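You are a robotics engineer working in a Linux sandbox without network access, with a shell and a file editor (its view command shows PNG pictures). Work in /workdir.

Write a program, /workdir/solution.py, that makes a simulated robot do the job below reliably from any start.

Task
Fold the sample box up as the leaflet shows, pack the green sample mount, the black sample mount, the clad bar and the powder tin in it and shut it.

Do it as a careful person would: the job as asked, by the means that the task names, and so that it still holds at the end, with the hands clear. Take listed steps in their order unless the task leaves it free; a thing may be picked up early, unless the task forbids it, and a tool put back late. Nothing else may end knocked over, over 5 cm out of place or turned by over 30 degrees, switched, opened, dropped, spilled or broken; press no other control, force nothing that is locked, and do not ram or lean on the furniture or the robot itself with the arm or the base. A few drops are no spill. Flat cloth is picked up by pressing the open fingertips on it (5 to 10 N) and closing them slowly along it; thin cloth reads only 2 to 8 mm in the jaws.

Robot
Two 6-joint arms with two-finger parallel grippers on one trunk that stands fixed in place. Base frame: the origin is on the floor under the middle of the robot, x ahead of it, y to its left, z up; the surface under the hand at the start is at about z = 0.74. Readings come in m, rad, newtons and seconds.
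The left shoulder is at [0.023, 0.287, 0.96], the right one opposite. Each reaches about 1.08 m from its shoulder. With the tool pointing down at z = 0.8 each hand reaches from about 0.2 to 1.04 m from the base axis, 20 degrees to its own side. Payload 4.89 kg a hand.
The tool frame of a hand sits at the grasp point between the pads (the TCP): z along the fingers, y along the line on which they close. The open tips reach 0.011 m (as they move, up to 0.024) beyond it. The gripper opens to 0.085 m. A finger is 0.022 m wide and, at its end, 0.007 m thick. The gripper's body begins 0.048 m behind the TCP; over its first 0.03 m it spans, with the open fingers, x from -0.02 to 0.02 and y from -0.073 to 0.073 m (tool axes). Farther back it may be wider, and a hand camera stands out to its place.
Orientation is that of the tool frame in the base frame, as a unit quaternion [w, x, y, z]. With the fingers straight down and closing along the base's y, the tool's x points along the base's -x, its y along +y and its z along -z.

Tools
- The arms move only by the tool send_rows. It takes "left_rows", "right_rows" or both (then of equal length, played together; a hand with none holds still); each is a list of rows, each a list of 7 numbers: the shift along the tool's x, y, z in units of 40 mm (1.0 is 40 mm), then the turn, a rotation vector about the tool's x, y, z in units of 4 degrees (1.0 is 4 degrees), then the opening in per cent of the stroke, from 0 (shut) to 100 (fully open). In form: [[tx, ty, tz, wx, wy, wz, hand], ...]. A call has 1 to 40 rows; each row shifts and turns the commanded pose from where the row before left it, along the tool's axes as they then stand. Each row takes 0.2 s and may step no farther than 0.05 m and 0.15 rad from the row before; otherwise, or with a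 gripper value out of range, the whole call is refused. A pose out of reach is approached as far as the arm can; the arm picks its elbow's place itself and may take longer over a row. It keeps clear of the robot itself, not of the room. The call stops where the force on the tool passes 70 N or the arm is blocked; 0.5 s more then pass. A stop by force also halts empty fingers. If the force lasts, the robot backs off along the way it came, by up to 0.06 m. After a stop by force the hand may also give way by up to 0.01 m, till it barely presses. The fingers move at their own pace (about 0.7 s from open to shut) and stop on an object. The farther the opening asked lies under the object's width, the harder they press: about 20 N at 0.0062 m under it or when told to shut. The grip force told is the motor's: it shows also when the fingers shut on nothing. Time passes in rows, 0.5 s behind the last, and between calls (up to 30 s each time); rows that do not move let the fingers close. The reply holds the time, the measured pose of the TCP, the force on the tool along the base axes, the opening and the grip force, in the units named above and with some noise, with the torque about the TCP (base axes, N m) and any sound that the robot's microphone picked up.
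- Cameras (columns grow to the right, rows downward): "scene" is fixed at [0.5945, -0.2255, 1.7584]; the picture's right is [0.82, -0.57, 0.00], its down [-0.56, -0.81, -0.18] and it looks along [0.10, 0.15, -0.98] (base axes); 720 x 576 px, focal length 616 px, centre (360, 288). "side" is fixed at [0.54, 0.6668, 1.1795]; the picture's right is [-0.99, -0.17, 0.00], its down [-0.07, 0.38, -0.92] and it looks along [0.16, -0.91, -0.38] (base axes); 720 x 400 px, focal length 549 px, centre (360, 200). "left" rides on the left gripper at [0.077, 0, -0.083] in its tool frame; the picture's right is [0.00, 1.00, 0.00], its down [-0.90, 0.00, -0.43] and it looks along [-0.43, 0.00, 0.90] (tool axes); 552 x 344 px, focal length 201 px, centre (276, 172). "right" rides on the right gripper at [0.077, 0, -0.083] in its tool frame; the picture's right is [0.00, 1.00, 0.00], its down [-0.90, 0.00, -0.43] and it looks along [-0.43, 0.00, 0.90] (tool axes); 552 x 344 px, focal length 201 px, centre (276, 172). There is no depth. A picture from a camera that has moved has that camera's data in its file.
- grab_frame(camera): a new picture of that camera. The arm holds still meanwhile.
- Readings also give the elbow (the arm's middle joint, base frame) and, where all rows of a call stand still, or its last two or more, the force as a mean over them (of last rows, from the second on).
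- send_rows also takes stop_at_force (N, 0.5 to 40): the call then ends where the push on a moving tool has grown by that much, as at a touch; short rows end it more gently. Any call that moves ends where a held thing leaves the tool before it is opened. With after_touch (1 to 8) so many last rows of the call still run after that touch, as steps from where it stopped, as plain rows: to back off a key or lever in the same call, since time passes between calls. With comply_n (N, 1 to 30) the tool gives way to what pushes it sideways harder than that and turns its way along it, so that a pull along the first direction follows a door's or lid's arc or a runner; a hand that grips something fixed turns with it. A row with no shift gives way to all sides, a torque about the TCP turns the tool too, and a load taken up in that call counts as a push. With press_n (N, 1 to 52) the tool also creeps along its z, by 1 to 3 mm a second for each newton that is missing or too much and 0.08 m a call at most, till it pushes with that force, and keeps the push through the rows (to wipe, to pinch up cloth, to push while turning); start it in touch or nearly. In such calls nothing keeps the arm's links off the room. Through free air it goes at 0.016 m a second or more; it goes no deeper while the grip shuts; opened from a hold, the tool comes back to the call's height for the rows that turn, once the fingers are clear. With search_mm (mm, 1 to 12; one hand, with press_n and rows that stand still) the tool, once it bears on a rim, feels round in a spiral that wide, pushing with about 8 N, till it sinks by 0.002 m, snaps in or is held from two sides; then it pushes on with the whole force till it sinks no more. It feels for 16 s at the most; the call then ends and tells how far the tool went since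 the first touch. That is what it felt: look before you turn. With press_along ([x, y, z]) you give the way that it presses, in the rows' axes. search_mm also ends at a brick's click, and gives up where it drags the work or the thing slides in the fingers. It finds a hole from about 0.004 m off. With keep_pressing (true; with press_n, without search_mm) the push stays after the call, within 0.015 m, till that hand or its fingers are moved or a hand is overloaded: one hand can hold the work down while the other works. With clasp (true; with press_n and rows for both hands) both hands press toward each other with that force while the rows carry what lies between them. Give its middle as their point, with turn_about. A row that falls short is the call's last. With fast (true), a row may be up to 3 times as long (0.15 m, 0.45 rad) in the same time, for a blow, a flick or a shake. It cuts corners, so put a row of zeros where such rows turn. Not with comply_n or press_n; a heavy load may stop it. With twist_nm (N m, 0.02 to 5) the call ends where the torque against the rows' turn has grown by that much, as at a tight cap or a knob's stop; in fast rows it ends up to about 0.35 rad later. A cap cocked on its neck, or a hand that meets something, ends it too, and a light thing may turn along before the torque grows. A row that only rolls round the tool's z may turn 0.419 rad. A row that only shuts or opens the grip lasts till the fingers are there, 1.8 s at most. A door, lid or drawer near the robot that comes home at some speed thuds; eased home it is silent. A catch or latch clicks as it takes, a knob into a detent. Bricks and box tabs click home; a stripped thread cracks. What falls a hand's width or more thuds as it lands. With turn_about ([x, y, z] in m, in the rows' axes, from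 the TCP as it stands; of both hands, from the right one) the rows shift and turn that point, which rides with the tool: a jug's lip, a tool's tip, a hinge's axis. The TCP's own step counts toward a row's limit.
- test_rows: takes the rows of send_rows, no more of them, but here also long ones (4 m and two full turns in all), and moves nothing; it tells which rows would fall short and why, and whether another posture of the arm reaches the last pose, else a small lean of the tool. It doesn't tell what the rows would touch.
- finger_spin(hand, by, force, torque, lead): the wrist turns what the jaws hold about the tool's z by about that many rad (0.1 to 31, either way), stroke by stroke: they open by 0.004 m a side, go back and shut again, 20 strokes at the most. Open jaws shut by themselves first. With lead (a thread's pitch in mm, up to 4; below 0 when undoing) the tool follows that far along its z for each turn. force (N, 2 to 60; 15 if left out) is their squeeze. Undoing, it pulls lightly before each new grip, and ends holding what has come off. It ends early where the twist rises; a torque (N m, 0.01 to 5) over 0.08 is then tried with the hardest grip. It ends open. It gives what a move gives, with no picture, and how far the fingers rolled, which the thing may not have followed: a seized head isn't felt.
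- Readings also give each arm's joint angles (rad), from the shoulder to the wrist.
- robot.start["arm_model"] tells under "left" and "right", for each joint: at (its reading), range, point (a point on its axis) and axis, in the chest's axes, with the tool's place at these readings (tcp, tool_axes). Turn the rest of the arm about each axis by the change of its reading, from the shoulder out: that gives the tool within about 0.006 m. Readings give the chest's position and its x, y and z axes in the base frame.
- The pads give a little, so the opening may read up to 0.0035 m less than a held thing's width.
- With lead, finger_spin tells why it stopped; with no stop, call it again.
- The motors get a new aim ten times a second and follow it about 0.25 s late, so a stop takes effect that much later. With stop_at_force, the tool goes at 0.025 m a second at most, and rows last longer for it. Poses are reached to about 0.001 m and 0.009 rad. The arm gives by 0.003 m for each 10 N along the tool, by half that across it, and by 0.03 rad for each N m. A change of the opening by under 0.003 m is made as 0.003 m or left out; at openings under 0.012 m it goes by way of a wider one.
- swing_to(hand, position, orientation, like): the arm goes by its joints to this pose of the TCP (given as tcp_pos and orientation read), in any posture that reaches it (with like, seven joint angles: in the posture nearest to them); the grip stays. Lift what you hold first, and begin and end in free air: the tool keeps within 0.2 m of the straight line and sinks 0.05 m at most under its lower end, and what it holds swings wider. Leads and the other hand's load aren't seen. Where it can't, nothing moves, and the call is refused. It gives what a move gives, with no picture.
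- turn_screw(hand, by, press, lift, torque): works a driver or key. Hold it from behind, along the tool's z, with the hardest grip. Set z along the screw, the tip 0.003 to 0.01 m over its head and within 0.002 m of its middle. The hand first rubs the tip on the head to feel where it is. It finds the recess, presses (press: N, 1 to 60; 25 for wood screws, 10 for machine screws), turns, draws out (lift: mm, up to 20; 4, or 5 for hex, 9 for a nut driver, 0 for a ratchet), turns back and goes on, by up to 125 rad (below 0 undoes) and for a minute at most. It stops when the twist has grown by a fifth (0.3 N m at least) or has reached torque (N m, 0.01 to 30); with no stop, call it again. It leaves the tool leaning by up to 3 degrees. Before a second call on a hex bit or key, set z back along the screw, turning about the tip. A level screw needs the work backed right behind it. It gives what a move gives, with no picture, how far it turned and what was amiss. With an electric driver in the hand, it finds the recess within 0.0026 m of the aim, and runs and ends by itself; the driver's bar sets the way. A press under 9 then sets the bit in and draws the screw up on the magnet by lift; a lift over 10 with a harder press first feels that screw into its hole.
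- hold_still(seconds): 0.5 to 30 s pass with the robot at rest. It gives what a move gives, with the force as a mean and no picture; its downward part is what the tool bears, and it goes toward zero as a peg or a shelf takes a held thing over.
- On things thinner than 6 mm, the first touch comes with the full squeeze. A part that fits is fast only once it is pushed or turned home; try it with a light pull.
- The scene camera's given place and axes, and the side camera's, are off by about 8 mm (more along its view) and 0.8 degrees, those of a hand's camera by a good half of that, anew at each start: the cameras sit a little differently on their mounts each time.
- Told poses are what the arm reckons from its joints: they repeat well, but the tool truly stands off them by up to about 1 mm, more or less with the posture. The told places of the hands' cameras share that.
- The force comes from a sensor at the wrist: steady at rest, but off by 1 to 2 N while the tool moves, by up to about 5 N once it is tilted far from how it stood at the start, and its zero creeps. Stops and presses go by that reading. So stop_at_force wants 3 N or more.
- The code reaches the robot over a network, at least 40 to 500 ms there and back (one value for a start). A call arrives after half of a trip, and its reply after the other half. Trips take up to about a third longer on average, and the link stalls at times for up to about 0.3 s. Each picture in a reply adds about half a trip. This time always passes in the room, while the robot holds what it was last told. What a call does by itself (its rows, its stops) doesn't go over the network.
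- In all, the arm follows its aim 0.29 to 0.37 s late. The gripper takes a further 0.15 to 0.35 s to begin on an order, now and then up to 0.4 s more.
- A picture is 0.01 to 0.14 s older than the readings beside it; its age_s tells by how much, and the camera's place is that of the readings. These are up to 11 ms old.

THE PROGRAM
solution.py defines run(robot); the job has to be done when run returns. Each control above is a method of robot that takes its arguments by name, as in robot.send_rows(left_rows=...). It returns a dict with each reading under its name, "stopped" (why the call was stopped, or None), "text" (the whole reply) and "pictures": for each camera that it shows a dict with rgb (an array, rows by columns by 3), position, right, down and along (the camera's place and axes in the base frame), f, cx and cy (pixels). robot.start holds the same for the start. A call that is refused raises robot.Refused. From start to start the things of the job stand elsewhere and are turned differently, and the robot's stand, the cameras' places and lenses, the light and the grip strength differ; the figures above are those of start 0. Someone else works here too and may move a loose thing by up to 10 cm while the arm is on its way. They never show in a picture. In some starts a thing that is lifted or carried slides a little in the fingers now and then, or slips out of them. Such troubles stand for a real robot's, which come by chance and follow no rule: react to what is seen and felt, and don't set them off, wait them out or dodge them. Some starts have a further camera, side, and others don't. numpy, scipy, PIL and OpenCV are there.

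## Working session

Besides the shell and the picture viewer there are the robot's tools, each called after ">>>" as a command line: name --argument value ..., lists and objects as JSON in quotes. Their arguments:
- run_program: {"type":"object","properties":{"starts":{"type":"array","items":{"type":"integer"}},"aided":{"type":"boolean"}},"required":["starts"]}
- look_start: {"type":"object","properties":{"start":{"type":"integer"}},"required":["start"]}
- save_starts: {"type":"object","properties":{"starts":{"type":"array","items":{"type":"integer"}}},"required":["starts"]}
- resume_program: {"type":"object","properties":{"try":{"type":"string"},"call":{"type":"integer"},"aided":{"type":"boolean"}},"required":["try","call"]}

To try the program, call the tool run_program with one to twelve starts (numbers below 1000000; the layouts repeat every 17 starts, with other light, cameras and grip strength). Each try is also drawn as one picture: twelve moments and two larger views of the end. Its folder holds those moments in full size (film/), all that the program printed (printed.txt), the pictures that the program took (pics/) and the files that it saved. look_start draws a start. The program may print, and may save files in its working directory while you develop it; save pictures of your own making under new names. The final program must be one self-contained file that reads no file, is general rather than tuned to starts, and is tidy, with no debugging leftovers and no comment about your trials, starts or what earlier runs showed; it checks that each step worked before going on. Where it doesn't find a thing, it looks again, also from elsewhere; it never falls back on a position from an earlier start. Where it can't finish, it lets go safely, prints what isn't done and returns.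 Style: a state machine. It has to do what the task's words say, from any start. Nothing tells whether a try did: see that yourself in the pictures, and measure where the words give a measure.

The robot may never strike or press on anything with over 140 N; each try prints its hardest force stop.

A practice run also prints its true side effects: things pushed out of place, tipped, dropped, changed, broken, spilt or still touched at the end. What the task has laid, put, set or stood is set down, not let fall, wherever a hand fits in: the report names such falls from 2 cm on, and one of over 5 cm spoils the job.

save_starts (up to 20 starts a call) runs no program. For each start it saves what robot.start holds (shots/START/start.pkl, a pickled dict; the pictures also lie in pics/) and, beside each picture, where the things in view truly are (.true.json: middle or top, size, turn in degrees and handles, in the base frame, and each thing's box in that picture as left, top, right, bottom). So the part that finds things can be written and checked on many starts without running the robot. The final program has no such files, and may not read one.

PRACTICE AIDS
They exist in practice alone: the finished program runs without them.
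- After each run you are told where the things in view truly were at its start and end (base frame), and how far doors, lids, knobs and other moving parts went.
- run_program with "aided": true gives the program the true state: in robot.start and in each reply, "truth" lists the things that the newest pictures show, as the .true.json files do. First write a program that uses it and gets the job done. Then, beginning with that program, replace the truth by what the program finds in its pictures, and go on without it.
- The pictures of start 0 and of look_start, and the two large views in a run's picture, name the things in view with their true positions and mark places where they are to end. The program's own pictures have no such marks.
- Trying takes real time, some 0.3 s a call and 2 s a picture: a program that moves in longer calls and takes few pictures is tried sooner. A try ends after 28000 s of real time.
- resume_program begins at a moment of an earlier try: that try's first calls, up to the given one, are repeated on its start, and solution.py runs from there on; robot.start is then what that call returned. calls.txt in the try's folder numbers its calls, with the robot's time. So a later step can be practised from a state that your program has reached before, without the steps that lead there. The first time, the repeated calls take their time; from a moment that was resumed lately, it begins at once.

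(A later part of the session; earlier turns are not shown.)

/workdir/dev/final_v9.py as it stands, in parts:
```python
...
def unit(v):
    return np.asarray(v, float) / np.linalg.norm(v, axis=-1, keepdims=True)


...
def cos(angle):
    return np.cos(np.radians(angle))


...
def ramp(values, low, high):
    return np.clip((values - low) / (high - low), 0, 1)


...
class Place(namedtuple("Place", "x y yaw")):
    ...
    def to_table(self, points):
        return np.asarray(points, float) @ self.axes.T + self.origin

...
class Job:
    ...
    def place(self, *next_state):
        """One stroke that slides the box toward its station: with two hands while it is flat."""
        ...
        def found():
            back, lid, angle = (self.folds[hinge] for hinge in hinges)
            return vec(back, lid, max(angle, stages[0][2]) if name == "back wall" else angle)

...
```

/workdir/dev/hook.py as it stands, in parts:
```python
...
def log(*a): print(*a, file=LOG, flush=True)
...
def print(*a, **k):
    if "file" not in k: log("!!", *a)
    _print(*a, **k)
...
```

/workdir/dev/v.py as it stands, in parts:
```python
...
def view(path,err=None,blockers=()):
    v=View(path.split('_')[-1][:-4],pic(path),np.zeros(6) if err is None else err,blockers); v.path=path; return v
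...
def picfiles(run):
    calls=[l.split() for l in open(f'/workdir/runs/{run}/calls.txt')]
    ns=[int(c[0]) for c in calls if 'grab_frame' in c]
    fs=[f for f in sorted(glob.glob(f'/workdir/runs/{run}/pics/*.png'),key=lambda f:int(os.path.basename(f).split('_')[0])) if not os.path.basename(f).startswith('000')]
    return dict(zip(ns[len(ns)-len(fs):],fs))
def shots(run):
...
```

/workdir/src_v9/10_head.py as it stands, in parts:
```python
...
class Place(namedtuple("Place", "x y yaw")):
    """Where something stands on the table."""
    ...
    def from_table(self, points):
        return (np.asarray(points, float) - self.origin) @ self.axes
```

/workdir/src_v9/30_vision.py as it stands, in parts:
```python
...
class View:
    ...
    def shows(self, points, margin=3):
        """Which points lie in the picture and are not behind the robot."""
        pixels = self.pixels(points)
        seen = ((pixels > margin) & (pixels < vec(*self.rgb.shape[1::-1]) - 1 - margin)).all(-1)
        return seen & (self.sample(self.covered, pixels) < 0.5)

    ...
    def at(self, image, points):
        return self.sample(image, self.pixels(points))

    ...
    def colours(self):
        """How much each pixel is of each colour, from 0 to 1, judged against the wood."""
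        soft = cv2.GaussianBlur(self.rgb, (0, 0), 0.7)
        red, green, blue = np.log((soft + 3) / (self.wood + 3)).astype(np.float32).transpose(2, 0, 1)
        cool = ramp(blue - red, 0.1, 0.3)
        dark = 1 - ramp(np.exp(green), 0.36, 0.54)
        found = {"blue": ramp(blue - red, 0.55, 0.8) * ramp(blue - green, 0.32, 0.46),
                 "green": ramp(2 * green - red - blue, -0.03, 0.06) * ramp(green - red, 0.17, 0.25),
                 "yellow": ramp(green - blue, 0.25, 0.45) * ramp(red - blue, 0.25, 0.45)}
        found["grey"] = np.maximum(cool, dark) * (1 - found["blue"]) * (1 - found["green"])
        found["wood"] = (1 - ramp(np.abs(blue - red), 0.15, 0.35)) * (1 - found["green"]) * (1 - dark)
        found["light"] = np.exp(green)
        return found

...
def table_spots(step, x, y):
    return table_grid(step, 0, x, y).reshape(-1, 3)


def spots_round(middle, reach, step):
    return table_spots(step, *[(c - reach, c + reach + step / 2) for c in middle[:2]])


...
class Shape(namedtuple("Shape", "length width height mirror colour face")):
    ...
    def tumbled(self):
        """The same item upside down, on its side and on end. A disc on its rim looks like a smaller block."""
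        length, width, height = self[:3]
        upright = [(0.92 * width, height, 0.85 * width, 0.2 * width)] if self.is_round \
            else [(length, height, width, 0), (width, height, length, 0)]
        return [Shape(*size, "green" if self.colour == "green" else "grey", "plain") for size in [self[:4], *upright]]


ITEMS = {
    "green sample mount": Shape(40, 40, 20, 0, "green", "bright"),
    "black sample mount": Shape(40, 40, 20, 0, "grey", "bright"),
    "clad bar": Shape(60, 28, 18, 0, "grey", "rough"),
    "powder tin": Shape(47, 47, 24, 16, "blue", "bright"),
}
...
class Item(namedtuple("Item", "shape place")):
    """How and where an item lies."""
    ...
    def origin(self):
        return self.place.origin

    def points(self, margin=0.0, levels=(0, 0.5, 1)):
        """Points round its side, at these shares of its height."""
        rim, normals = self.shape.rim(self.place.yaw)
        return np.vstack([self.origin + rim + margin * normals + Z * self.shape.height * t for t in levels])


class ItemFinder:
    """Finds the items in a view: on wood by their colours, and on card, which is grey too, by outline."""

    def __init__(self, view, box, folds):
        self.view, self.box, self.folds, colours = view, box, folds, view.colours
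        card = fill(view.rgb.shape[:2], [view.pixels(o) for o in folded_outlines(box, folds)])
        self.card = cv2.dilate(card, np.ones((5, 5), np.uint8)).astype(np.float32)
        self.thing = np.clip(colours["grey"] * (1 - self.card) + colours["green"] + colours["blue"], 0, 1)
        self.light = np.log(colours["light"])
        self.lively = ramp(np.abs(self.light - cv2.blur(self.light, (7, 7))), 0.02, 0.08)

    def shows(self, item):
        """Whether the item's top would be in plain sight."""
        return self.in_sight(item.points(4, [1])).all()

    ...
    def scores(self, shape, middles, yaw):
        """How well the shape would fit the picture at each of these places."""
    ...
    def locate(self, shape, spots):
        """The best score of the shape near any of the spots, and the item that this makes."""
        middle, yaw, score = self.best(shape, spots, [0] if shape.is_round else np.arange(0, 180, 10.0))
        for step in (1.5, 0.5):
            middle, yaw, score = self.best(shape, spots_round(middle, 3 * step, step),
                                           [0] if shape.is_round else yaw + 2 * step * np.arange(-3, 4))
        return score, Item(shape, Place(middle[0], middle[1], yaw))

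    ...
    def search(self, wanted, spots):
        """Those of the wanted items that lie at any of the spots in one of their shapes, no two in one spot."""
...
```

View /workdir/dev/o.png

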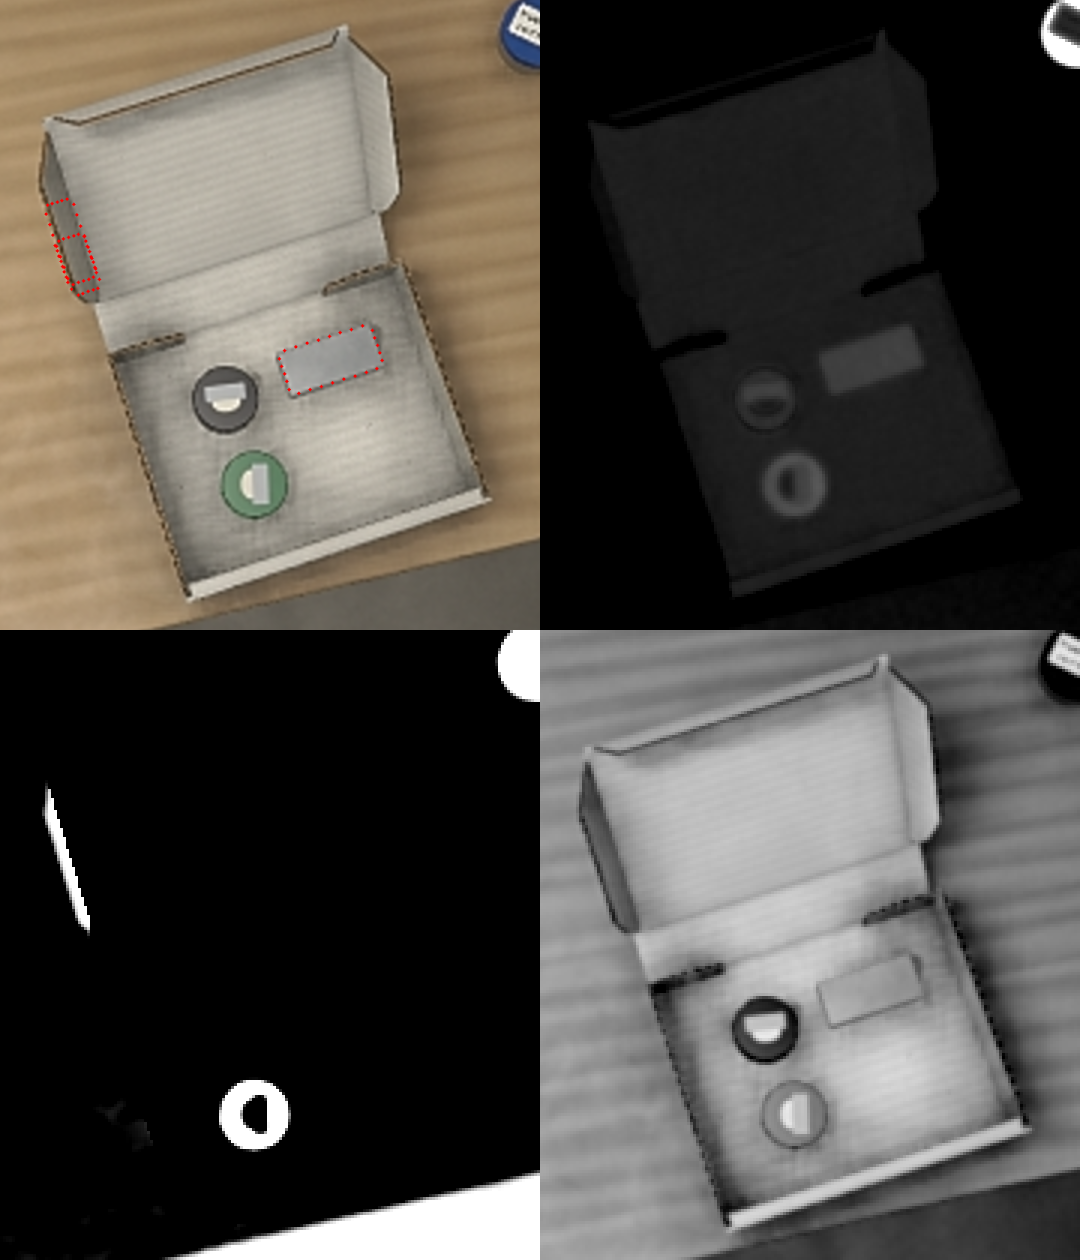

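```bash
cd /workdir && cat > dev/t32.py <<'EOF'
exec(open('/workdir/dev/v.py').read())
# library of pictures taken after the front wall is locked, with the program's box and the true items
out=[]
for run in sorted(os.listdir('/workdir/runs')):
    if not os.path.exists(f'/workdir/runs/{run}/shots.pkl'): continue
    try: B=shots(run)
    except Exception as e: print(run,'x',e); continue
    if not B: continue
    t=[d for d in B.values() if d['truth']]
    k=[d for d in t if d['folds'].get('inner wall',0)>70 and d['folds']['lid']<60 and d['folds']['flap']>40]
    if k: print(run,len(B),len(t),len(k),{n[:5]:sorted({round(d['truth'][n]['centre'][2]*1000) for d in k if n in d['truth']}) for n in ITEMS})
print(k[-1]['truth']['clad bar'])
EOF
python3 dev/t32.py
```

```text
040_start2 159 159 68 {'green': [750, 753], 'black': [750, 753], 'clad ': [749, 752], 'powde': [752, 755]}
040_start4 163 163 33 {'green': [750, 753], 'black': [750, 753], 'clad ': [749], 'powde': [752, 755]}
040_start8 154 154 75 {'green': [750, 753], 'black': [750, 753], 'clad ': [749, 752], 'powde': [752, 755]}
042_start0 215 215 51 {'green': [750, 753], 'black': [750, 753], 'clad ': [749, 752], 'powde': [752, 755]}
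042_start1 199 199 33 {'green': [750, 753], 'black': [750, 753], 'clad ': [749, 752], 'powde': [752, 755]}
042_start11 194 194 33 {'green': [750, 753], 'black': [750, 753], 'clad ': [749, 752], 'powde': [752, 755]}
042_start13 214 214 36 {'green': [750, 753], 'black': [750, 753], 'clad ': [749, 752], 'powde': [752, 755]}
042_start15 136 136 43 {'green': [750], 'black': [750], 'clad ': [749], 'powde': [752]}
042_start3 140 140 43 {'green': [750], 'black': [750], 'clad ': [749], 'powde': [752]}
042_start4 186 186 33 {'green': [750, 753], 'black': [750, 753], 'clad ': [749, 752], 'powde': [752, 755]}
042_start9 138 138 42 {'green': [750, 753], 'black': [750, 753], 'clad ': [749, 752], 'powde': [752, 755]}
043_start22 127 127 45 {'green': [750, 753], 'black': [750, 753], 'clad ': [749, 752], 'powde': [752, 755]}
043_start23 108 108 33 {'green': [750, 753], 'black': [750, 753], 'clad ': [749, 752], 'powde': [752, 755]}
043_start24 250 250 117 {'green': [750], 'black': [750], 'clad ': [749], 'powde': [752]}
043_start27 117 117 33 {'green': [750, 753], 'black': [750, 753], 'clad ': [749, 752], 'powde': [752, 755]}
043_start29 109 109 36 {'green': [750, 753], 'black': [750, 753], 'clad ': [749, 752], 'powde': [752, 755]}
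043_start31 124 124 36 {'green': [750, 753], 'black': [750, 753], 'clad ': [749, 752], 'powde': [752, 755]}
043_start33 119 119 39 {'green': [750, 753], 'black': [750, 753], 'clad ': [749, 752], 'powde': [752, 755]}
045_start21 159 159 33 {'green': [750, 753], 'black': [750, 753], 'clad ': [749, 752], 'powde': [752, 755]}
045_start25 109 109 36 {'green': [750, 753], 'black': [750, 753], 'clad ': [749, 752], 'powde': [752, 755]}
045_start26 180 180 42 {'green': [750, 753], 'black': [750, 753], 'clad ': [749, 752], 'powde': [752, 755]}
045_start32 125 125 42 {'green': [750, 753], 'black': [750, 753], 'clad ': [749, 752], 'powde': [752, 755]}
045_start37 134 134 39 {'green': [750, 753], 'black': [750, 753], 'clad ': [749, 752], 'powde': [752, 755]}
048_start25 45 45 3 {'green': [750], 'black': [750], 'clad ': [749], 'powde': [752]}
049_start25 18 18 15 {'green': [750, 753], 'black': [750, 753], 'clad ': [749, 752], 'powde': [752, 755]}
050_start25 31 31 28 {'green': [753], 'black': [753], 'clad ': [752], 'powde': [755]}
051_start0 124 124 21 {'green': [750, 753], 'black': [750, 753], 'clad ': [749, 752], 'powde': [752, 755]}
051_start10 134 134 27 {'green': [750, 753], 'black': [750, 753], 'clad ': [749, 752], 'powde': [752, 755]}
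051_start15 157 157 34 {'green': [750, 753], 'black': [750, 753], 'clad ': [749], 'powde': [752]}
051_start3 151 151 30 {'green': [750, 753], 'black': [750, 753], 'clad ': [749, 752], 'powde': [752, 755]}
051_start4 163 163 21 {'green': [750, 753], 'black': [750, 753], 'clad ': [749, 752], 'powde': [752, 755]}
051_start9 152 152 50 {'green': [750, 753], 'black': [750, 753], 'clad ': [749], 'powde': [752]}
052_start9 36 36 20 {'green': [753], 'black': [753], 'clad ': [749, 752], 'powde': [752, 755]}
053_start9 7 7 4 {'green': [753], 'black': [753], 'clad ': [752], 'powde': [755]}
054_start9 21 21 17 {'green': [753], 'black': [753], 'clad ': [752], 'powde': [755]}
055_start9 28 28 4 {'green': [753], 'black': [753], 'clad ': [752], 'powde': [755]}
056_start100 168 168 36 {'green': [750, 753], 'black': [750, 753], 'clad ': [749, 752], 'powde': [752, 755]}
056_start101 124 124 21 {'green': [750, 753], 'black': [750, 753], 'clad ': [749, 752], 'powde': [752, 755]}
056_start103 133 133 21 {'green': [750, 753], 'black': [750, 753], 'clad ': [749, 752], 'powde': [752, 755]}
056_start104 154 154 30 {'green': [750, 753], 'black': [750, 753], 'clad ': [749, 752], 'powde': [752, 755]}
056_start107 132 132 27 {'green': [750, 753], 'black': [750, 753], 'clad ': [749, 752], 'powde': [752, 755]}
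056_start108 126 126 21 {'green': [750, 753], 'black': [750, 753], 'clad ': [749, 752], 'powde': [752, 755]}
056_start109 129 129 24 {'green': [750, 753], 'black': [750, 753], 'clad ': [749, 752], 'powde': [752, 755]}
056_start110 127 127 24 {'green': [750, 753], 'black': [750, 753], 'clad ': [749, 752], 'powde': [752, 755]}
059_start109 111 111 111 {'green': [750, 753], 'black': [750, 763], 'clad ': [749, 752], 'powde': [752]}
060_start109 79 79 79 {'green': [750, 753], 'black': [750, 753, 763], 'clad ': [749, 754, 757], 'powde': [752]}
061_start104 73 73 73 {'green': [750, 753], 'black': [750, 753], 'clad ': [749, 770], 'powde': [752]}
062_start104 69 69 60 {'green': [753], 'black': [753], 'clad ': [749, 752], 'powde': [752, 755, 766]}
063_start104 46 46 46 {'green': [753], 'black': [753], 'clad ': [770], 'powde': [752]}
064_start104 24 24 21 {'green': [753], 'black': [753], 'clad ': [749, 752, 770], 'powde': [752, 755]}
{'name': 'clad bar', 'centre': [0.677, -0.181, 0.752], 'size': [0.06, 0.028, 0.018], 'yaw': 94.0, 'tilt': 180, 'foot_top_z': [0.743, 0.761]}
```

```bash
cd /workdir && cat > dev/t33.py <<'EOF'
exec(open('/workdir/dev/v.py').read())
def library(lo=42,hi=99,cams=('scene',),every=3,dense=()):
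    for run in sorted(os.listdir('/workdir/runs')):
        if not run[:3].isdigit() or not lo<=int(run[:3])<=hi or not os.path.exists(f'/workdir/runs/{run}/shots.pkl'): continue
        B=shots(run); P=picfiles(run)
        ks=[n for n,d in B.items() if d['truth'] and d['camera'] in cams and d['folds'].get('inner wall',0)>70 and d['folds']['lid']<60 and d['folds']['flap']>40 and d['folds']['back wall']<50 and n in P]
        last=None; k=0
        for n in ks:
            d=B[n]; T=d['truth']
            if any(x not in T for x in ITEMS) or 'sample box' not in T: continue
            if np.hypot(*(np.array(T['sample box']['centre'][:2])*1000-d['box'][:2]))>4: continue
            key=(d['camera'],tuple(tuple(np.round(T[x]['centre'],2)) for x in ITEMS))
            if key==last and d['camera']=='scene': continue
            last=key; k+=1
            odd=any(T[x].get('tilt',0)>20 for x in ITEMS)
            if k%every and not odd: continue
            yield run,n,view(P[n],d['errors'][d['camera']],d['balls']),Place(*d['box']),d['folds'],T
def true_item(name,t):
    tilt=t.get('tilt',0); h=(t['foot_top_z'][1]-t['foot_top_z'][0])*1000 if 'foot_top_z' in t else ITEMS[name].height
    sh=ITEMS[name] if tilt<20 else ITEMS[name].tumbled()[0] if tilt>160 else min(ITEMS[name].tumbled()[1:],key=lambda s:abs(s.height-h))
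    return Item(sh,Place(t['centre'][0]*1000,t['centre'][1]*1000,t['yaw']))
if __name__=='__main__':
    for run,n,v,box,folds,T in library(every=4):
        F=ItemFinder(v,box,folds); soft=cv2.GaussianBlur(v.rgb,(0,0),0.7); L=np.log((soft+3)/(v.wood+3)); cool=(L[...,2]-L[...,0]).astype(np.float32)
        m=cv2.erode(F.card,np.ones((9,9),np.uint8))>0; m&=v.covered<.5
        if m.sum()<500: continue
        c0=np.median(cool[m]); s=f"{run} {n:3d} card {c0:.2f} p80 {np.percentile(cool[m],80)-c0:+.3f} sd {np.median(np.abs(cool[m]-c0))*1.48:.3f}"
        for name in ('black sample mount','clad bar','powder tin'):
            it=true_item(name,T[name])
            if not F.shows(it) or (name=='powder tin' and it.shape==ITEMS[name]): continue
            vals=v.at(cool,it.points(-4,[1]))-c0; inb=(np.abs(box.from_table(it.origin)[:2])<90).all()
            s+=f" | {name[:5]}{'*' if inb else ' '} t{T[name].get('tilt',0):3.0f} {np.percentile(vals,20):+.2f} {np.median(vals):+.2f}"
        print(s)
EOF
python3 dev/t33.py
```

```text
042_start0 364 card 0.37 p80 +0.005 sd 0.008 | black  t  0 +0.01 +0.03 | clad   t  0 +0.02 +0.05
042_start0 423 card 0.37 p80 +0.008 sd 0.011 | black* t  0 +0.04 +0.05 | clad * t  0 +0.03 +0.05
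042_start1 370 card 0.39 p80 +0.006 sd 0.010 | black* t  0 +0.02 +0.03 | clad * t  0 +0.02 +0.04
042_start11 397 card 0.37 p80 +0.008 sd 0.010 | black* t  0 +0.05 +0.06 | clad * t  0 +0.05 +0.07
042_start13 393 card 0.37 p80 +0.004 sd 0.005 | black* t  0 +0.03 +0.04 | clad * t  0 +0.04 +0.06
042_start4 494 card 0.37 p80 +0.005 sd 0.007 | black* t  0 +0.07 +0.07 | clad * t  0 +0.06 +0.07
042_start9 397 card 0.38 p80 +0.006 sd 0.009 | black* t  0 -0.00 +0.00 | clad   t  0 +0.01 +0.03
043_start22 364 card 0.38 p80 +0.004 sd 0.005 | black* t  0 +0.07 +0.07 | clad   t  0 +0.02 +0.04
043_start22 418 card 0.38 p80 +0.005 sd 0.006 | black* t  0 +0.07 +0.08 | clad * t  0 +0.04 +0.05
043_start23 349 card 0.39 p80 +0.008 sd 0.011 | black* t  0 +0.06 +0.07 | clad * t  0 +0.05 +0.07
043_start27 375 card 0.38 p80 +0.009 sd 0.012 | black* t  0 +0.03 +0.04 | clad * t  0 +0.03 +0.07
043_start29 340 card 0.37 p80 +0.004 sd 0.006 | black* t  0 +0.06 +0.06 | clad   t  0 +0.02 +0.04
043_start31 383 card 0.38 p80 +0.008 sd 0.013 | black* t  0 +0.03 +0.03 | clad   t  0 +0.01 +0.05
043_start33 398 card 0.39 p80 +0.005 sd 0.008 | black* t  0 +0.00 +0.02 | clad   t  0 -0.00 +0.02
045_start21 477 card 0.37 p80 +0.004 sd 0.006 | black* t  0 +0.04 +0.04 | clad * t  0 +0.04 +0.06
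045_start25 343 card 0.38 p80 +0.009 sd 0.012 | black* t  0 +0.02 +0.03 | clad   t  0 +0.01 +0.05
045_start26 490 card 0.38 p80 +0.005 sd 0.009 | black* t  0 +0.05 +0.05 | clad   t  0 +0.03 +0.04
045_start32 391 card 0.38 p80 +0.006 sd 0.007 | black* t  0 +0.04 +0.05 | clad   t  0 -0.00 +0.03
045_start37 395 card 0.39 p80 +0.008 sd 0.010 | black* t  0 +0.06 +0.07 | clad * t  0 +0.03 +0.05
049_start25 371 card 0.38 p80 +0.008 sd 0.012 | black* t  0 +0.02 +0.04 | clad   t  0 +0.01 +0.04
051_start0 380 card 0.37 p80 +0.007 sd 0.011 | black* t  0 +0.04 +0.05 | clad * t  0 +0.04 +0.06
051_start10 387 card 0.38 p80 +0.006 sd 0.009 | black* t  0 +0.04 +0.04 | clad * t  0 +0.04 +0.06
051_start15 480 card 0.39 p80 +0.006 sd 0.008 | black* t  0 +0.04 +0.05 | clad   t  0 +0.01 +0.03
051_start3 419 card 0.38 p80 +0.008 sd 0.010 | black* t  0 +0.02 +0.03 | clad * t  0 +0.02 +0.05
051_start4 467 card 0.37 p80 +0.006 sd 0.007 | black* t  0 +0.07 +0.07 | clad * t  0 +0.05 +0.08
051_start9 380 card 0.38 p80 +0.008 sd 0.011 | black* t  0 -0.00 -0.00 | clad   t  0 +0.01 +0.02
052_start9 424 card 0.37 p80 +0.008 sd 0.011 | black* t  0 -0.00 -0.00 | clad * t  0 +0.02 +0.05
056_start100 461 card 0.38 p80 +0.008 sd 0.010 | black* t  0 +0.04 +0.05 | clad   t  0 +0.02 +0.04
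056_start101 353 card 0.39 p80 +0.006 sd 0.009 | black* t  0 +0.05 +0.05 | clad * t  0 +0.03 +0.05
056_start103 398 card 0.37 p80 +0.007 sd 0.008 | black* t  0 +0.06 +0.07 | clad * t  0 +0.06 +0.08
056_start104 435 card 0.37 p80 +0.005 sd 0.007 | black* t  0 +0.04 +0.05 | clad * t  0 +0.03 +0.06
056_start107 374 card 0.37 p80 +0.006 sd 0.009 | black* t  0 +0.05 +0.05 | clad   t  0 +0.02 +0.05
056_start108 404 card 0.37 p80 +0.006 sd 0.010 | black* t  0 +0.03 +0.03 | clad * t  0 +0.05 +0.07
056_start109 377 card 0.38 p80 +0.006 sd 0.008 | black* t  0 +0.02 +0.03 | clad * t  0 +0.04 +0.05
056_start110 368 card 0.37 p80 +0.004 sd 0.005 | black* t  0 +0.01 +0.03 | clad   t  0 -0.02 +0.01
059_start109 376 card 0.38 p80 +0.005 sd 0.007 | clad   t  0 +0.02 +0.04
059_start109 396 card 0.38 p80 +0.006 sd 0.008 | black* t 90 -0.02 +0.04 | clad * t  0 +0.03 +0.05
059_start109 414 card 0.38 p80 +0.006 sd 0.008 | clad * t  0 +0.04 +0.05
059_start109 428 card 0.38 p80 +0.006 sd 0.008 | clad * t  0 +0.03 +0.05
059_start109 440 card 0.38 p80 +0.006 sd 0.008 | clad * t  0 +0.03 +0.05 | powde  t180 +0.03 +0.04
060_start109 385 card 0.38 p80 +0.006 sd 0.007 | black  t  0 -0.11 -0.02 | clad   t  0 +0.02 +0.04
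060_start109 397 card 0.38 p80 +0.006 sd 0.007 | black* t 90 -0.02 +0.03 | clad   t  0 +0.03 +0.04
060_start109 413 card 0.37 p80 +0.006 sd 0.007 | black* t180 +0.03 +0.03 | clad   t  0 +0.02 +0.04
060_start109 504 card 0.38 p80 +0.006 sd 0.008 | black* t180 +0.03 +0.04 | clad   t 90 +0.05 +0.07
060_start109 524 card 0.38 p80 +0.006 sd 0.007 | black* t180 +0.03 +0.04 | clad   t 90 +0.05 +0.07
060_start109 552 card 0.38 p80 +0.007 sd 0.008 | black* t180 +0.03 +0.04 | clad * t 90 +0.07 +0.08
060_start109 566 card 0.38 p80 +0.006 sd 0.008 | black* t180 +0.03 +0.04 | clad * t 90 +0.07 +0.08
060_start109 578 card 0.38 p80 +0.007 sd 0.008 | black* t180 +0.03 +0.03 | clad * t 90 +0.07 +0.08 | powde  t180 +0.02 +0.04
061_start104 411 card 0.37 p80 +0.003 sd 0.005 | black  t  0 +0.02 +0.03 | clad   t  0 +0.01 +0.03
061_start104 430 card 0.37 p80 +0.004 sd 0.005 | black  t  0 +0.02 +0.02 | clad   t  0 +0.01 +0.03
061_start104 442 card 0.37 p80 +0.004 sd 0.006 | black* t180 +0.04 +0.04 | clad   t  0 +0.02 +0.03
061_start104 461 card 0.37 p80 +0.004 sd 0.006 | black* t180 +0.04 +0.05 | clad   t  0 +0.01 +0.03
061_start104 473 card 0.37 p80 +0.004 sd 0.006 | black* t180 +0.04 +0.05 | clad   t 90 -0.17 -0.02
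062_start104 462 card 0.37 p80 +0.004 sd 0.006 | black* t180 +0.04 +0.05 | clad   t  0 +0.02 +0.03
062_start104 474 card 0.37 p80 +0.004 sd 0.006 | black* t180 +0.04 +0.05 | clad   t180 +0.05 +0.07
062_start104 492 card 0.37 p80 +0.005 sd 0.007 | black* t180 +0.04 +0.05 | clad * t180 +0.08 +0.08
062_start104 506 card 0.37 p80 +0.005 sd 0.007 | black* t180 +0.04 +0.04 | clad * t180 +0.08 +0.08
062_start104 536 card 0.37 p80 +0.006 sd 0.008 | black* t180 +0.04 +0.04 | clad * t180 +0.08 +0.08 | powde* t 88 +0.04 +0.09
062_start104 552 card 0.37 p80 +0.006 sd 0.008 | black* t180 +0.04 +0.04 | clad * t180 +0.08 +0.08 | powde* t180 +0.06 +0.06
062_start104 568 card 0.37 p80 +0.007 sd 0.009 | black* t180 +0.05 +0.05 | clad * t180 +0.08 +0.08 | powde* t180 +0.06 +0.06
062_start104 638 card 0.37 p80 +0.010 sd 0.012 | black* t180 +0.04 +0.05 | clad * t180 +0.08 +0.09 | powde* t180 +0.07 +0.07
062_start104 730 card 0.37 p80 +0.014 sd 0.014 | powde* t180 +0.07 +0.08
063_start104 481 card 0.37 p80 +0.004 sd 0.006 | black* t180 +0.04 +0.04 | clad   t 90 -0.18 -0.02
064_start104 481 card 0.37 p80 +0.004 sd 0.006 | black* t180 +0.04 +0.04 | clad   t 90 -0.18 -0.02
064_start104 492 card 0.37 p80 +0.004 sd 0.006 | black* t180 +0.04 +0.04 | clad   t180 +0.06 +0.07
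064_start104 506 card 0.37 p80 +0.005 sd 0.007 | black* t180 +0.04 +0.04 | clad * t180 +0.08 +0.08
064_start104 520 card 0.37 p80 +0.005 sd 0.007 | black* t180 +0.04 +0.04 | clad * t180 +0.08 +0.08
064_start104 534 card 0.38 p80 +0.007 sd 0.009 | black* t180 +0.04 +0.04 | clad * t180 +0.08 +0.08
```

```bash
cd /workdir && diff -r src src_v9 && python3 - <<'EOF'
import re
def sub(f,a,b):
    s=open(f).read(); assert s.count(a)==1,(f,a,s.count(a)); open(f,'w').write(s.replace(a,b))
V='src/30_vision.py'
sub(V,'''        found["light"] = np.exp(green)
''','''        found["light"], found["tint"] = np.exp(green), blue - red
''')
sub(V,'''    """Finds the items in a view: on wood by their colours, and on card, which is grey too, by outline."""
''','''    """Finds the items in a view by their colours. On card, which is grey too, their tint and outline tell."""
''')
sub(V,'''        self.thing = np.clip(colours["grey"] * (1 - self.card) + colours["green"] + colours["blue"], 0, 1)
''','''        tints = colours["tint"][card * colours["grey"] * (1 - view.covered) > 0.9]
        bluer = ramp(colours["tint"] - np.median(tints), 0.02, 0.06) if len(tints) > 500 else 0
        grey = np.where(self.card > 0, bluer, colours["grey"]).astype(np.float32)
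        self.thing = np.clip(grey + colours["green"] + colours["blue"], 0, 1)
''')
EOF
cat > dev/t34.py <<'EOF'
exec(open('/workdir/dev/t33.py').read().split("if __name__")[0])
import importlib.util
sp=importlib.util.spec_from_file_location('old','/workdir/dev/final_v9.py'); old=importlib.util.module_from_spec(sp); sp.loader.exec_module(old)
cams=tuple(sys.argv[1].split(',')); lo,hi,every=map(int,sys.argv[2:5])
for run,n,v,box,folds,T in library(lo,hi,cams,every):
    items={name:true_item(name,T[name]) for name in ITEMS}
    if max(it.shape.height for it in items.values())>0 and any(T[x]['centre'][2]>.78 for x in ITEMS): continue
    spots=box.to_table(table_spots(4,(-110,260),(-170,170)))
    sights=unit(v.eye-spots-10*Z)
    spots=spots[np.all([sights[:,2]>cos(50)]+[np.linalg.norm(np.cross(sights,v.eye-o.origin-10*Z),axis=1)>28 for o in items.values()],0)&(spots[:,0]>box.x-85)]
    s=f"{run} {n:3d} {v.camera:5s}"; bad=''
    Fs=(old.ItemFinder(v,box,folds),ItemFinder(v,box,folds))
    for name in ('black sample mount','clad bar','powder tin'):
        it=items[name]
        if Fs[0].shows(it) and not (name=='powder tin' and it.shape==ITEMS[name]) and unit(v.eye-it.origin)[2]>cos(50):
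            inb=(np.abs(box.from_table(it.origin)[:2])<90).all()
            if inb or it.shape!=ITEMS[name]: s+=f" | {name[:5]}{'*' if inb else ' '} t{T[name].get('tilt',0):3.0f} "+'>'.join(f"{F.locate(it.shape,spots_round(it.place,9,3))[0]:.2f}" for F in Fs)
    for k,F in enumerate(Fs):
        for name in ('black sample mount','clad bar','powder tin'):
            g=F.search({name:[ITEMS[name]]+ITEMS[name].tumbled()},spots) if len(spots) else {}
            if g:
                it=g[name]; bad+=f" [{'old' if k==0 else 'NEW'} {name[:5]} h{it.shape.height:.0f} {box.from_table(it.origin)[:2].round()} {F.scores(it.shape,it.origin[None],it.place.yaw)[0]:.2f}]"
    print(s,bad,flush=True)
EOF
(timeout 570 python3 dev/t34.py scene 42 55 4 > dev/a.txt &  timeout 570 python3 dev/t34.py scene 56 70 4 > dev/b.txt; wait); cat dev/a.txt dev/b.txt; python3 dev/t30.py
```

```text
042_start0 364 scene 
042_start0 423 scene | black* t  0 1.00>1.00 | clad * t  0 0.99>0.99  [old black h34 [30. -3.] 0.55] [old clad  h60 [ 34. -60.] 0.70] [old powde h40 [34. -7.] 0.60] [NEW black h34 [30. -3.] 0.55] [NEW clad  h60 [ 34. -60.] 0.70] [NEW powde h40 [34. -7.] 0.60]
042_start1 370 scene | black* t  0 1.00>1.00 | clad * t  0 0.93>0.93  [old black h34 [31.  7.] 0.49] [old clad  h60 [ 55. -51.] 0.57] [old powde h40 [28.  2.] 0.49] [NEW black h34 [31.  7.] 0.49] [NEW clad  h60 [ 55. -51.] 0.57] [NEW powde h40 [28.  2.] 0.49]
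042_start11 397 scene | black* t  0 1.00>1.00 | clad * t  0 0.27>0.68 
042_start13 393 scene | black* t  0 0.97>0.97 | clad * t  0 0.49>0.63 
042_start4 494 scene | black* t  0 1.00>1.00 | clad * t  0 0.93>0.93  [old black h34 [30. -4.] 0.63] [old clad  h28 [32.  1.] 0.66] [old powde h40 [29.  8.] 0.52] [NEW black h34 [30. -4.] 0.63] [NEW clad  h28 [32.  1.] 0.66] [NEW powde h40 [29.  8.] 0.52]
042_start9 397 scene | black* t  0 1.00>1.00 
043_start22 364 scene | black* t  0 1.00>1.00 
043_start22 418 scene | black* t  0 1.00>1.00 | clad * t  0 0.60>0.69  [old black h34 [31. -7.] 0.64] [old clad  h18 [32.  0.] 0.56] [NEW black h34 [31. -7.] 0.64] [NEW clad  h18 [32.  0.] 0.56]
043_start23 349 scene | black* t  0 1.00>1.00 | clad * t  0 0.74>0.84  [old clad  h28 [30. -6.] 0.51] [NEW clad  h28 [30. -6.] 0.51]
043_start27 375 scene | black* t  0 1.00>1.00 | clad * t  0 0.93>0.93  [old black h34 [31. -7.] 0.53] [old clad  h18 [32. -2.] 0.54] [old powde h40 [29. -6.] 0.49] [NEW black h34 [31. -7.] 0.53] [NEW clad  h18 [32. -2.] 0.54] [NEW powde h40 [29. -6.] 0.49]
043_start29 340 scene | black* t  0 1.00>1.00 
043_start31 383 scene | black* t  0 1.00>1.00 
043_start33 398 scene | black* t  0 1.00>1.00 
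045_start21 477 scene | black* t  0 1.00>1.00 | clad * t  0 0.94>0.94  [old black h34 [29. -3.] 0.50] [old clad  h28 [31.  1.] 0.61] [old powde h40 [28. -8.] 0.53] [NEW black h34 [29. -3.] 0.50] [NEW clad  h28 [31.  1.] 0.61] [NEW powde h40 [28. -8.] 0.53]
045_start25 343 scene | black* t  0 1.00>1.00 
045_start26 490 scene | black* t  0 1.00>1.00 
045_start32 391 scene | black* t  0 1.00>1.00  [old clad  h60 [-85. -17.] 0.49] [NEW clad  h60 [-85. -17.] 0.49]
045_start37 395 scene | black* t  0 1.00>1.00 | clad * t  0 0.83>0.83 
049_start25 371 scene | black* t  0 1.00>1.00  [old clad  h60 [90. 75.] 0.49] [NEW clad  h60 [90. 75.] 0.49]
051_start0 380 scene | black* t  0 1.00>1.00 | clad * t  0 0.96>0.96  [old black h34 [30. -1.] 0.55] [old clad  h60 [ 29. -58.] 0.79] [old powde h40 [33. -7.] 0.62] [NEW black h34 [30. -1.] 0.55] [NEW clad  h60 [ 29. -58.] 0.79] [NEW powde h40 [33. -7.] 0.62]
051_start10 387 scene | black* t  0 1.00>1.00 | clad * t  0 0.92>0.92  [old clad  h28 [31. -8.] 0.55] [NEW clad  h28 [31. -8.] 0.55]
051_start15 480 scene | black* t  0 1.00>1.00 
051_start3 419 scene | black* t  0 1.00>1.00 | clad * t  0 0.86>0.86 
051_start4 467 scene | black* t  0 1.00>1.00 | clad * t  0 0.96>0.96  [old black h34 [31. -5.] 0.67] [old clad  h28 [31.  0.] 0.64] [old powde h40 [49. 59.] 0.50] [NEW black h34 [31. -5.] 0.67] [NEW clad  h28 [31.  0.] 0.64] [NEW powde h40 [49. 59.] 0.50]
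051_start9 380 scene | black* t  0 1.00>1.00 
052_start9 424 scene | black* t  0 1.00>1.00 | clad * t  0 0.57>0.66 
056_start100 461 scene | black* t  0 0.99>0.99 
056_start101 353 scene | black* t  0 1.00>1.00 | clad * t  0 0.49>0.63 
056_start103 398 scene | black* t  0 1.00>1.00 | clad * t  0 0.92>0.92  [old black h34 [30. -6.] 0.64] [old clad  h28 [31. -8.] 0.67] [old powde h40 [27.  7.] 0.56] [NEW black h34 [30. -6.] 0.64] [NEW clad  h28 [31. -8.] 0.67] [NEW powde h40 [27.  7.] 0.56]
056_start104 435 scene | black* t  0 1.00>1.00 | clad * t  0 0.45>0.55  [old black h34 [30. -2.] 0.51] [NEW black h34 [30. -2.] 0.51]
056_start107 374 scene | black* t  0 1.00>1.00 
056_start108 404 scene | black* t  0 0.98>0.98 | clad * t  0 0.91>0.91  [old black h34 [31. -4.] 0.50] [old clad  h60 [ 34. -57.] 0.71] [NEW black h34 [31. -4.] 0.50] [NEW clad  h60 [ 34. -57.] 0.71]
056_start109 377 scene | black* t  0 1.00>1.00 | clad * t  0 0.85>0.85  [old clad  h18 [33.  1.] 0.50] [NEW clad  h18 [33.  1.] 0.50]
056_start110 368 scene | black* t  0 1.00>1.00 
059_start109 376 scene  [old clad  h60 [-54.  74.] 0.59] [NEW clad  h60 [-54.  74.] 0.59]
059_start109 396 scene | black* t 90 0.85>0.85 | clad * t  0 0.89>0.89  [old black h34 [-53.  68.] 0.50] [old clad  h60 [54. 81.] 0.68] [old powde h40 [50. 79.] 0.51] [NEW black h34 [-53.  68.] 0.50] [NEW clad  h60 [54. 81.] 0.68] [NEW powde h40 [50. 79.] 0.51]
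059_start109 414 scene | clad * t  0 0.86>0.86  [old clad  h60 [-54.  74.] 0.58] [old powde h40 [49. 79.] 0.52] [NEW clad  h60 [-54.  74.] 0.58] [NEW powde h40 [49. 79.] 0.52]
059_start109 428 scene | clad * t  0 0.85>0.85  [old black h34 [-53.  68.] 0.51] [old clad  h60 [-54.  73.] 0.63] [old powde h40 [50. 79.] 0.50] [NEW black h34 [-53.  68.] 0.51] [NEW clad  h60 [-54.  73.] 0.63] [NEW powde h40 [50. 79.] 0.50]
059_start109 440 scene | clad * t  0 0.83>0.83 | powde  t180 0.80>0.80  [old black h34 [-53.  68.] 0.50] [old clad  h60 [-53.  72.] 0.58] [old powde h40 [50. 79.] 0.52] [NEW black h34 [-53.  68.] 0.50] [NEW clad  h60 [-53.  72.] 0.58] [NEW powde h40 [50. 79.] 0.52]
060_start109 385 scene 
060_start109 397 scene | black* t 90 0.85>0.85  [old black h34 [46. 80.] 0.51] [old clad  h60 [56. 81.] 0.64] [NEW black h34 [46. 80.] 0.51] [NEW clad  h60 [56. 81.] 0.64]
060_start109 413 scene | black* t180 0.85>0.85 
060_start109 504 scene | black* t180 0.85>0.85 | clad   t 90 0.60>0.60 
060_start109 524 scene | black* t180 0.85>0.85 | clad   t 90 0.76>0.76 
060_start109 552 scene | black* t180 0.85>0.85 | clad * t 90 0.54>0.66 
060_start109 566 scene | black* t180 0.85>0.85 | clad * t 90 0.53>0.67 
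060_start109 578 scene | black* t180 0.85>0.85 | clad * t 90 0.55>0.67 | powde  t180 0.81>0.81 
061_start104 411 scene 
061_start104 430 scene 
061_start104 442 scene | black* t180 0.80>0.80 
061_start104 461 scene | black* t180 0.85>0.85 
061_start104 473 scene | black* t180 0.85>0.85 | clad   t 90 0.70>0.70 
062_start104 462 scene | black* t180 0.85>0.85 
062_start104 474 scene | black* t180 0.85>0.85 | clad   t180 0.84>0.84 
062_start104 492 scene | black* t180 0.85>0.85 | clad * t180 0.57>0.85 
062_start104 506 scene | black* t180 0.85>0.85 | clad * t180 0.58>0.85 
062_start104 536 scene | black* t180 0.85>0.85 | clad * t180 0.59>0.85 | powde* t 88 0.52>0.61 
062_start104 552 scene | black* t180 0.85>0.85 | clad * t180 0.62>0.85 | powde* t180 0.85>0.85 
062_start104 568 scene | black* t180 0.78>0.78 | clad * t180 0.68>0.85 | powde* t180 0.85>0.85 
062_start104 638 scene | black* t180 0.82>0.82 | clad * t180 0.74>0.85 | powde* t180 0.85>0.85  [old black h34 [119.  94.] 0.52] [old clad  h60 [127.  88.] 0.53] [NEW black h34 [119.  94.] 0.52] [NEW clad  h60 [127.  88.] 0.53]
062_start104 730 scene | powde* t180 0.85>0.85 
063_start104 481 scene | black* t180 0.85>0.85 | clad   t 90 0.67>0.67 
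064_start104 481 scene | black* t180 0.85>0.85 | clad   t 90 0.68>0.68 
064_start104 492 scene | black* t180 0.85>0.85 | clad   t180 0.83>0.83 
064_start104 506 scene | black* t180 0.85>0.85 | clad * t180 0.55>0.85 
064_start104 520 scene | black* t180 0.85>0.85 | clad * t180 0.54>0.85 
064_start104 534 scene | black* t180 0.77>0.77 | clad * t180 0.69>0.85 
{'floor': 0, 'front wall': 89.5, 'wall top': 89.5, 'inner wall': 89.5, 'back wall': 35.0, 'lid': 20.0, 'flap': 70, 'left side': 89.5, 'left wing': 80, 'left front ear': 89.5, 'left back ear': 89.5, 'right side': 89.5, 'right wing': 80, 'right front ear': 89.5, 'right back ear': 89.5}
425 0.83 [ 604. -131.    5.] near 0.83 [ 35. -35.   0.]
     (60, 28, 18, 0, 'grey', 'rough') [ 35. -35.   0.] 0.88
     (60, 28, 18, 0, 'grey', 'plain') [ 35. -35.   0.] 0.83
     (60, 18, 28, 0, 'grey', 'plain') [ 34. -34.   0.] 0.67
     (28, 18, 60, 0, 'grey', 'plain') [ 32. -44.   0.] 0.55
436 0.84 [ 604. -131.    5.] near 0.84 [ 35. -35.   0.]
     (60, 28, 18, 0, 'grey', 'rough') [ 35. -35.   0.] 0.88
     (60, 28, 18, 0, 'grey', 'plain') [ 35. -35.   0.] 0.83
     (60, 18, 28, 0, 'grey', 'plain') [ 34. -34.   0.] 0.66
     (28, 18, 60, 0, 'grey', 'plain') [ 32. -44.   0.] 0.54
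440 0.85 [ 604. -130.    6.] near 0.83 [ 35. -35.   0.]
     (60, 28, 18, 0, 'grey', 'rough') [ 35. -35.   0.] 0.88
     (60, 28, 18, 0, 'grey', 'plain') [ 35. -35.   0.] 0.83
     (60, 18, 28, 0, 'grey', 'plain') [ 34. -35.   0.] 0.67
     (28, 18, 60, 0, 'grey', 'plain') [ 31. -43.   0.] 0.55
442 0.83 [ 604. -131.    5.] near 0.83 [ 35. -35.   0.]
     (60, 28, 18, 0, 'grey', 'rough') [ 35. -35.   0.] 0.88
     (60, 28, 18, 0, 'grey', 'plain') [ 35. -35.   0.] 0.83
     (60, 18, 28, 0, 'grey', 'plain') [ 34. -35.   0.] 0.67
     (28, 18, 60, 0, 'grey', 'plain') [ 31. -44.   0.] 0.54
446 0.83 [ 604. -131.    5.] near 0.83 [ 35. -35.   0.]
     (60, 28, 18, 0, 'grey', 'rough') [ 35. -35.   0.] 0.88
     (60, 28, 18, 0, 'grey', 'plain') [ 35. -35.   0.] 0.83
     (60, 18, 28, 0, 'grey', 'plain') [ 34. -34.   0.] 0.66
     (28, 18, 60, 0, 'grey', 'plain') [ 32. -44.   0.] 0.54
452 0.83 [ 604. -131.    5.] near 0.83 [ 35. -35.   0.]
     (60, 28, 18, 0, 'grey', 'rough') [ 35. -35.   0.] 0.88
     (60, 28, 18, 0, 'grey', 'plain') [ 35. -35.   0.] 0.83
     (60, 18, 28, 0, 'grey', 'plain') [ 34. -34.   0.] 0.67
     (28, 18, 60, 0, 'grey', 'plain') [ 32. -44.   0.] 0.54
```

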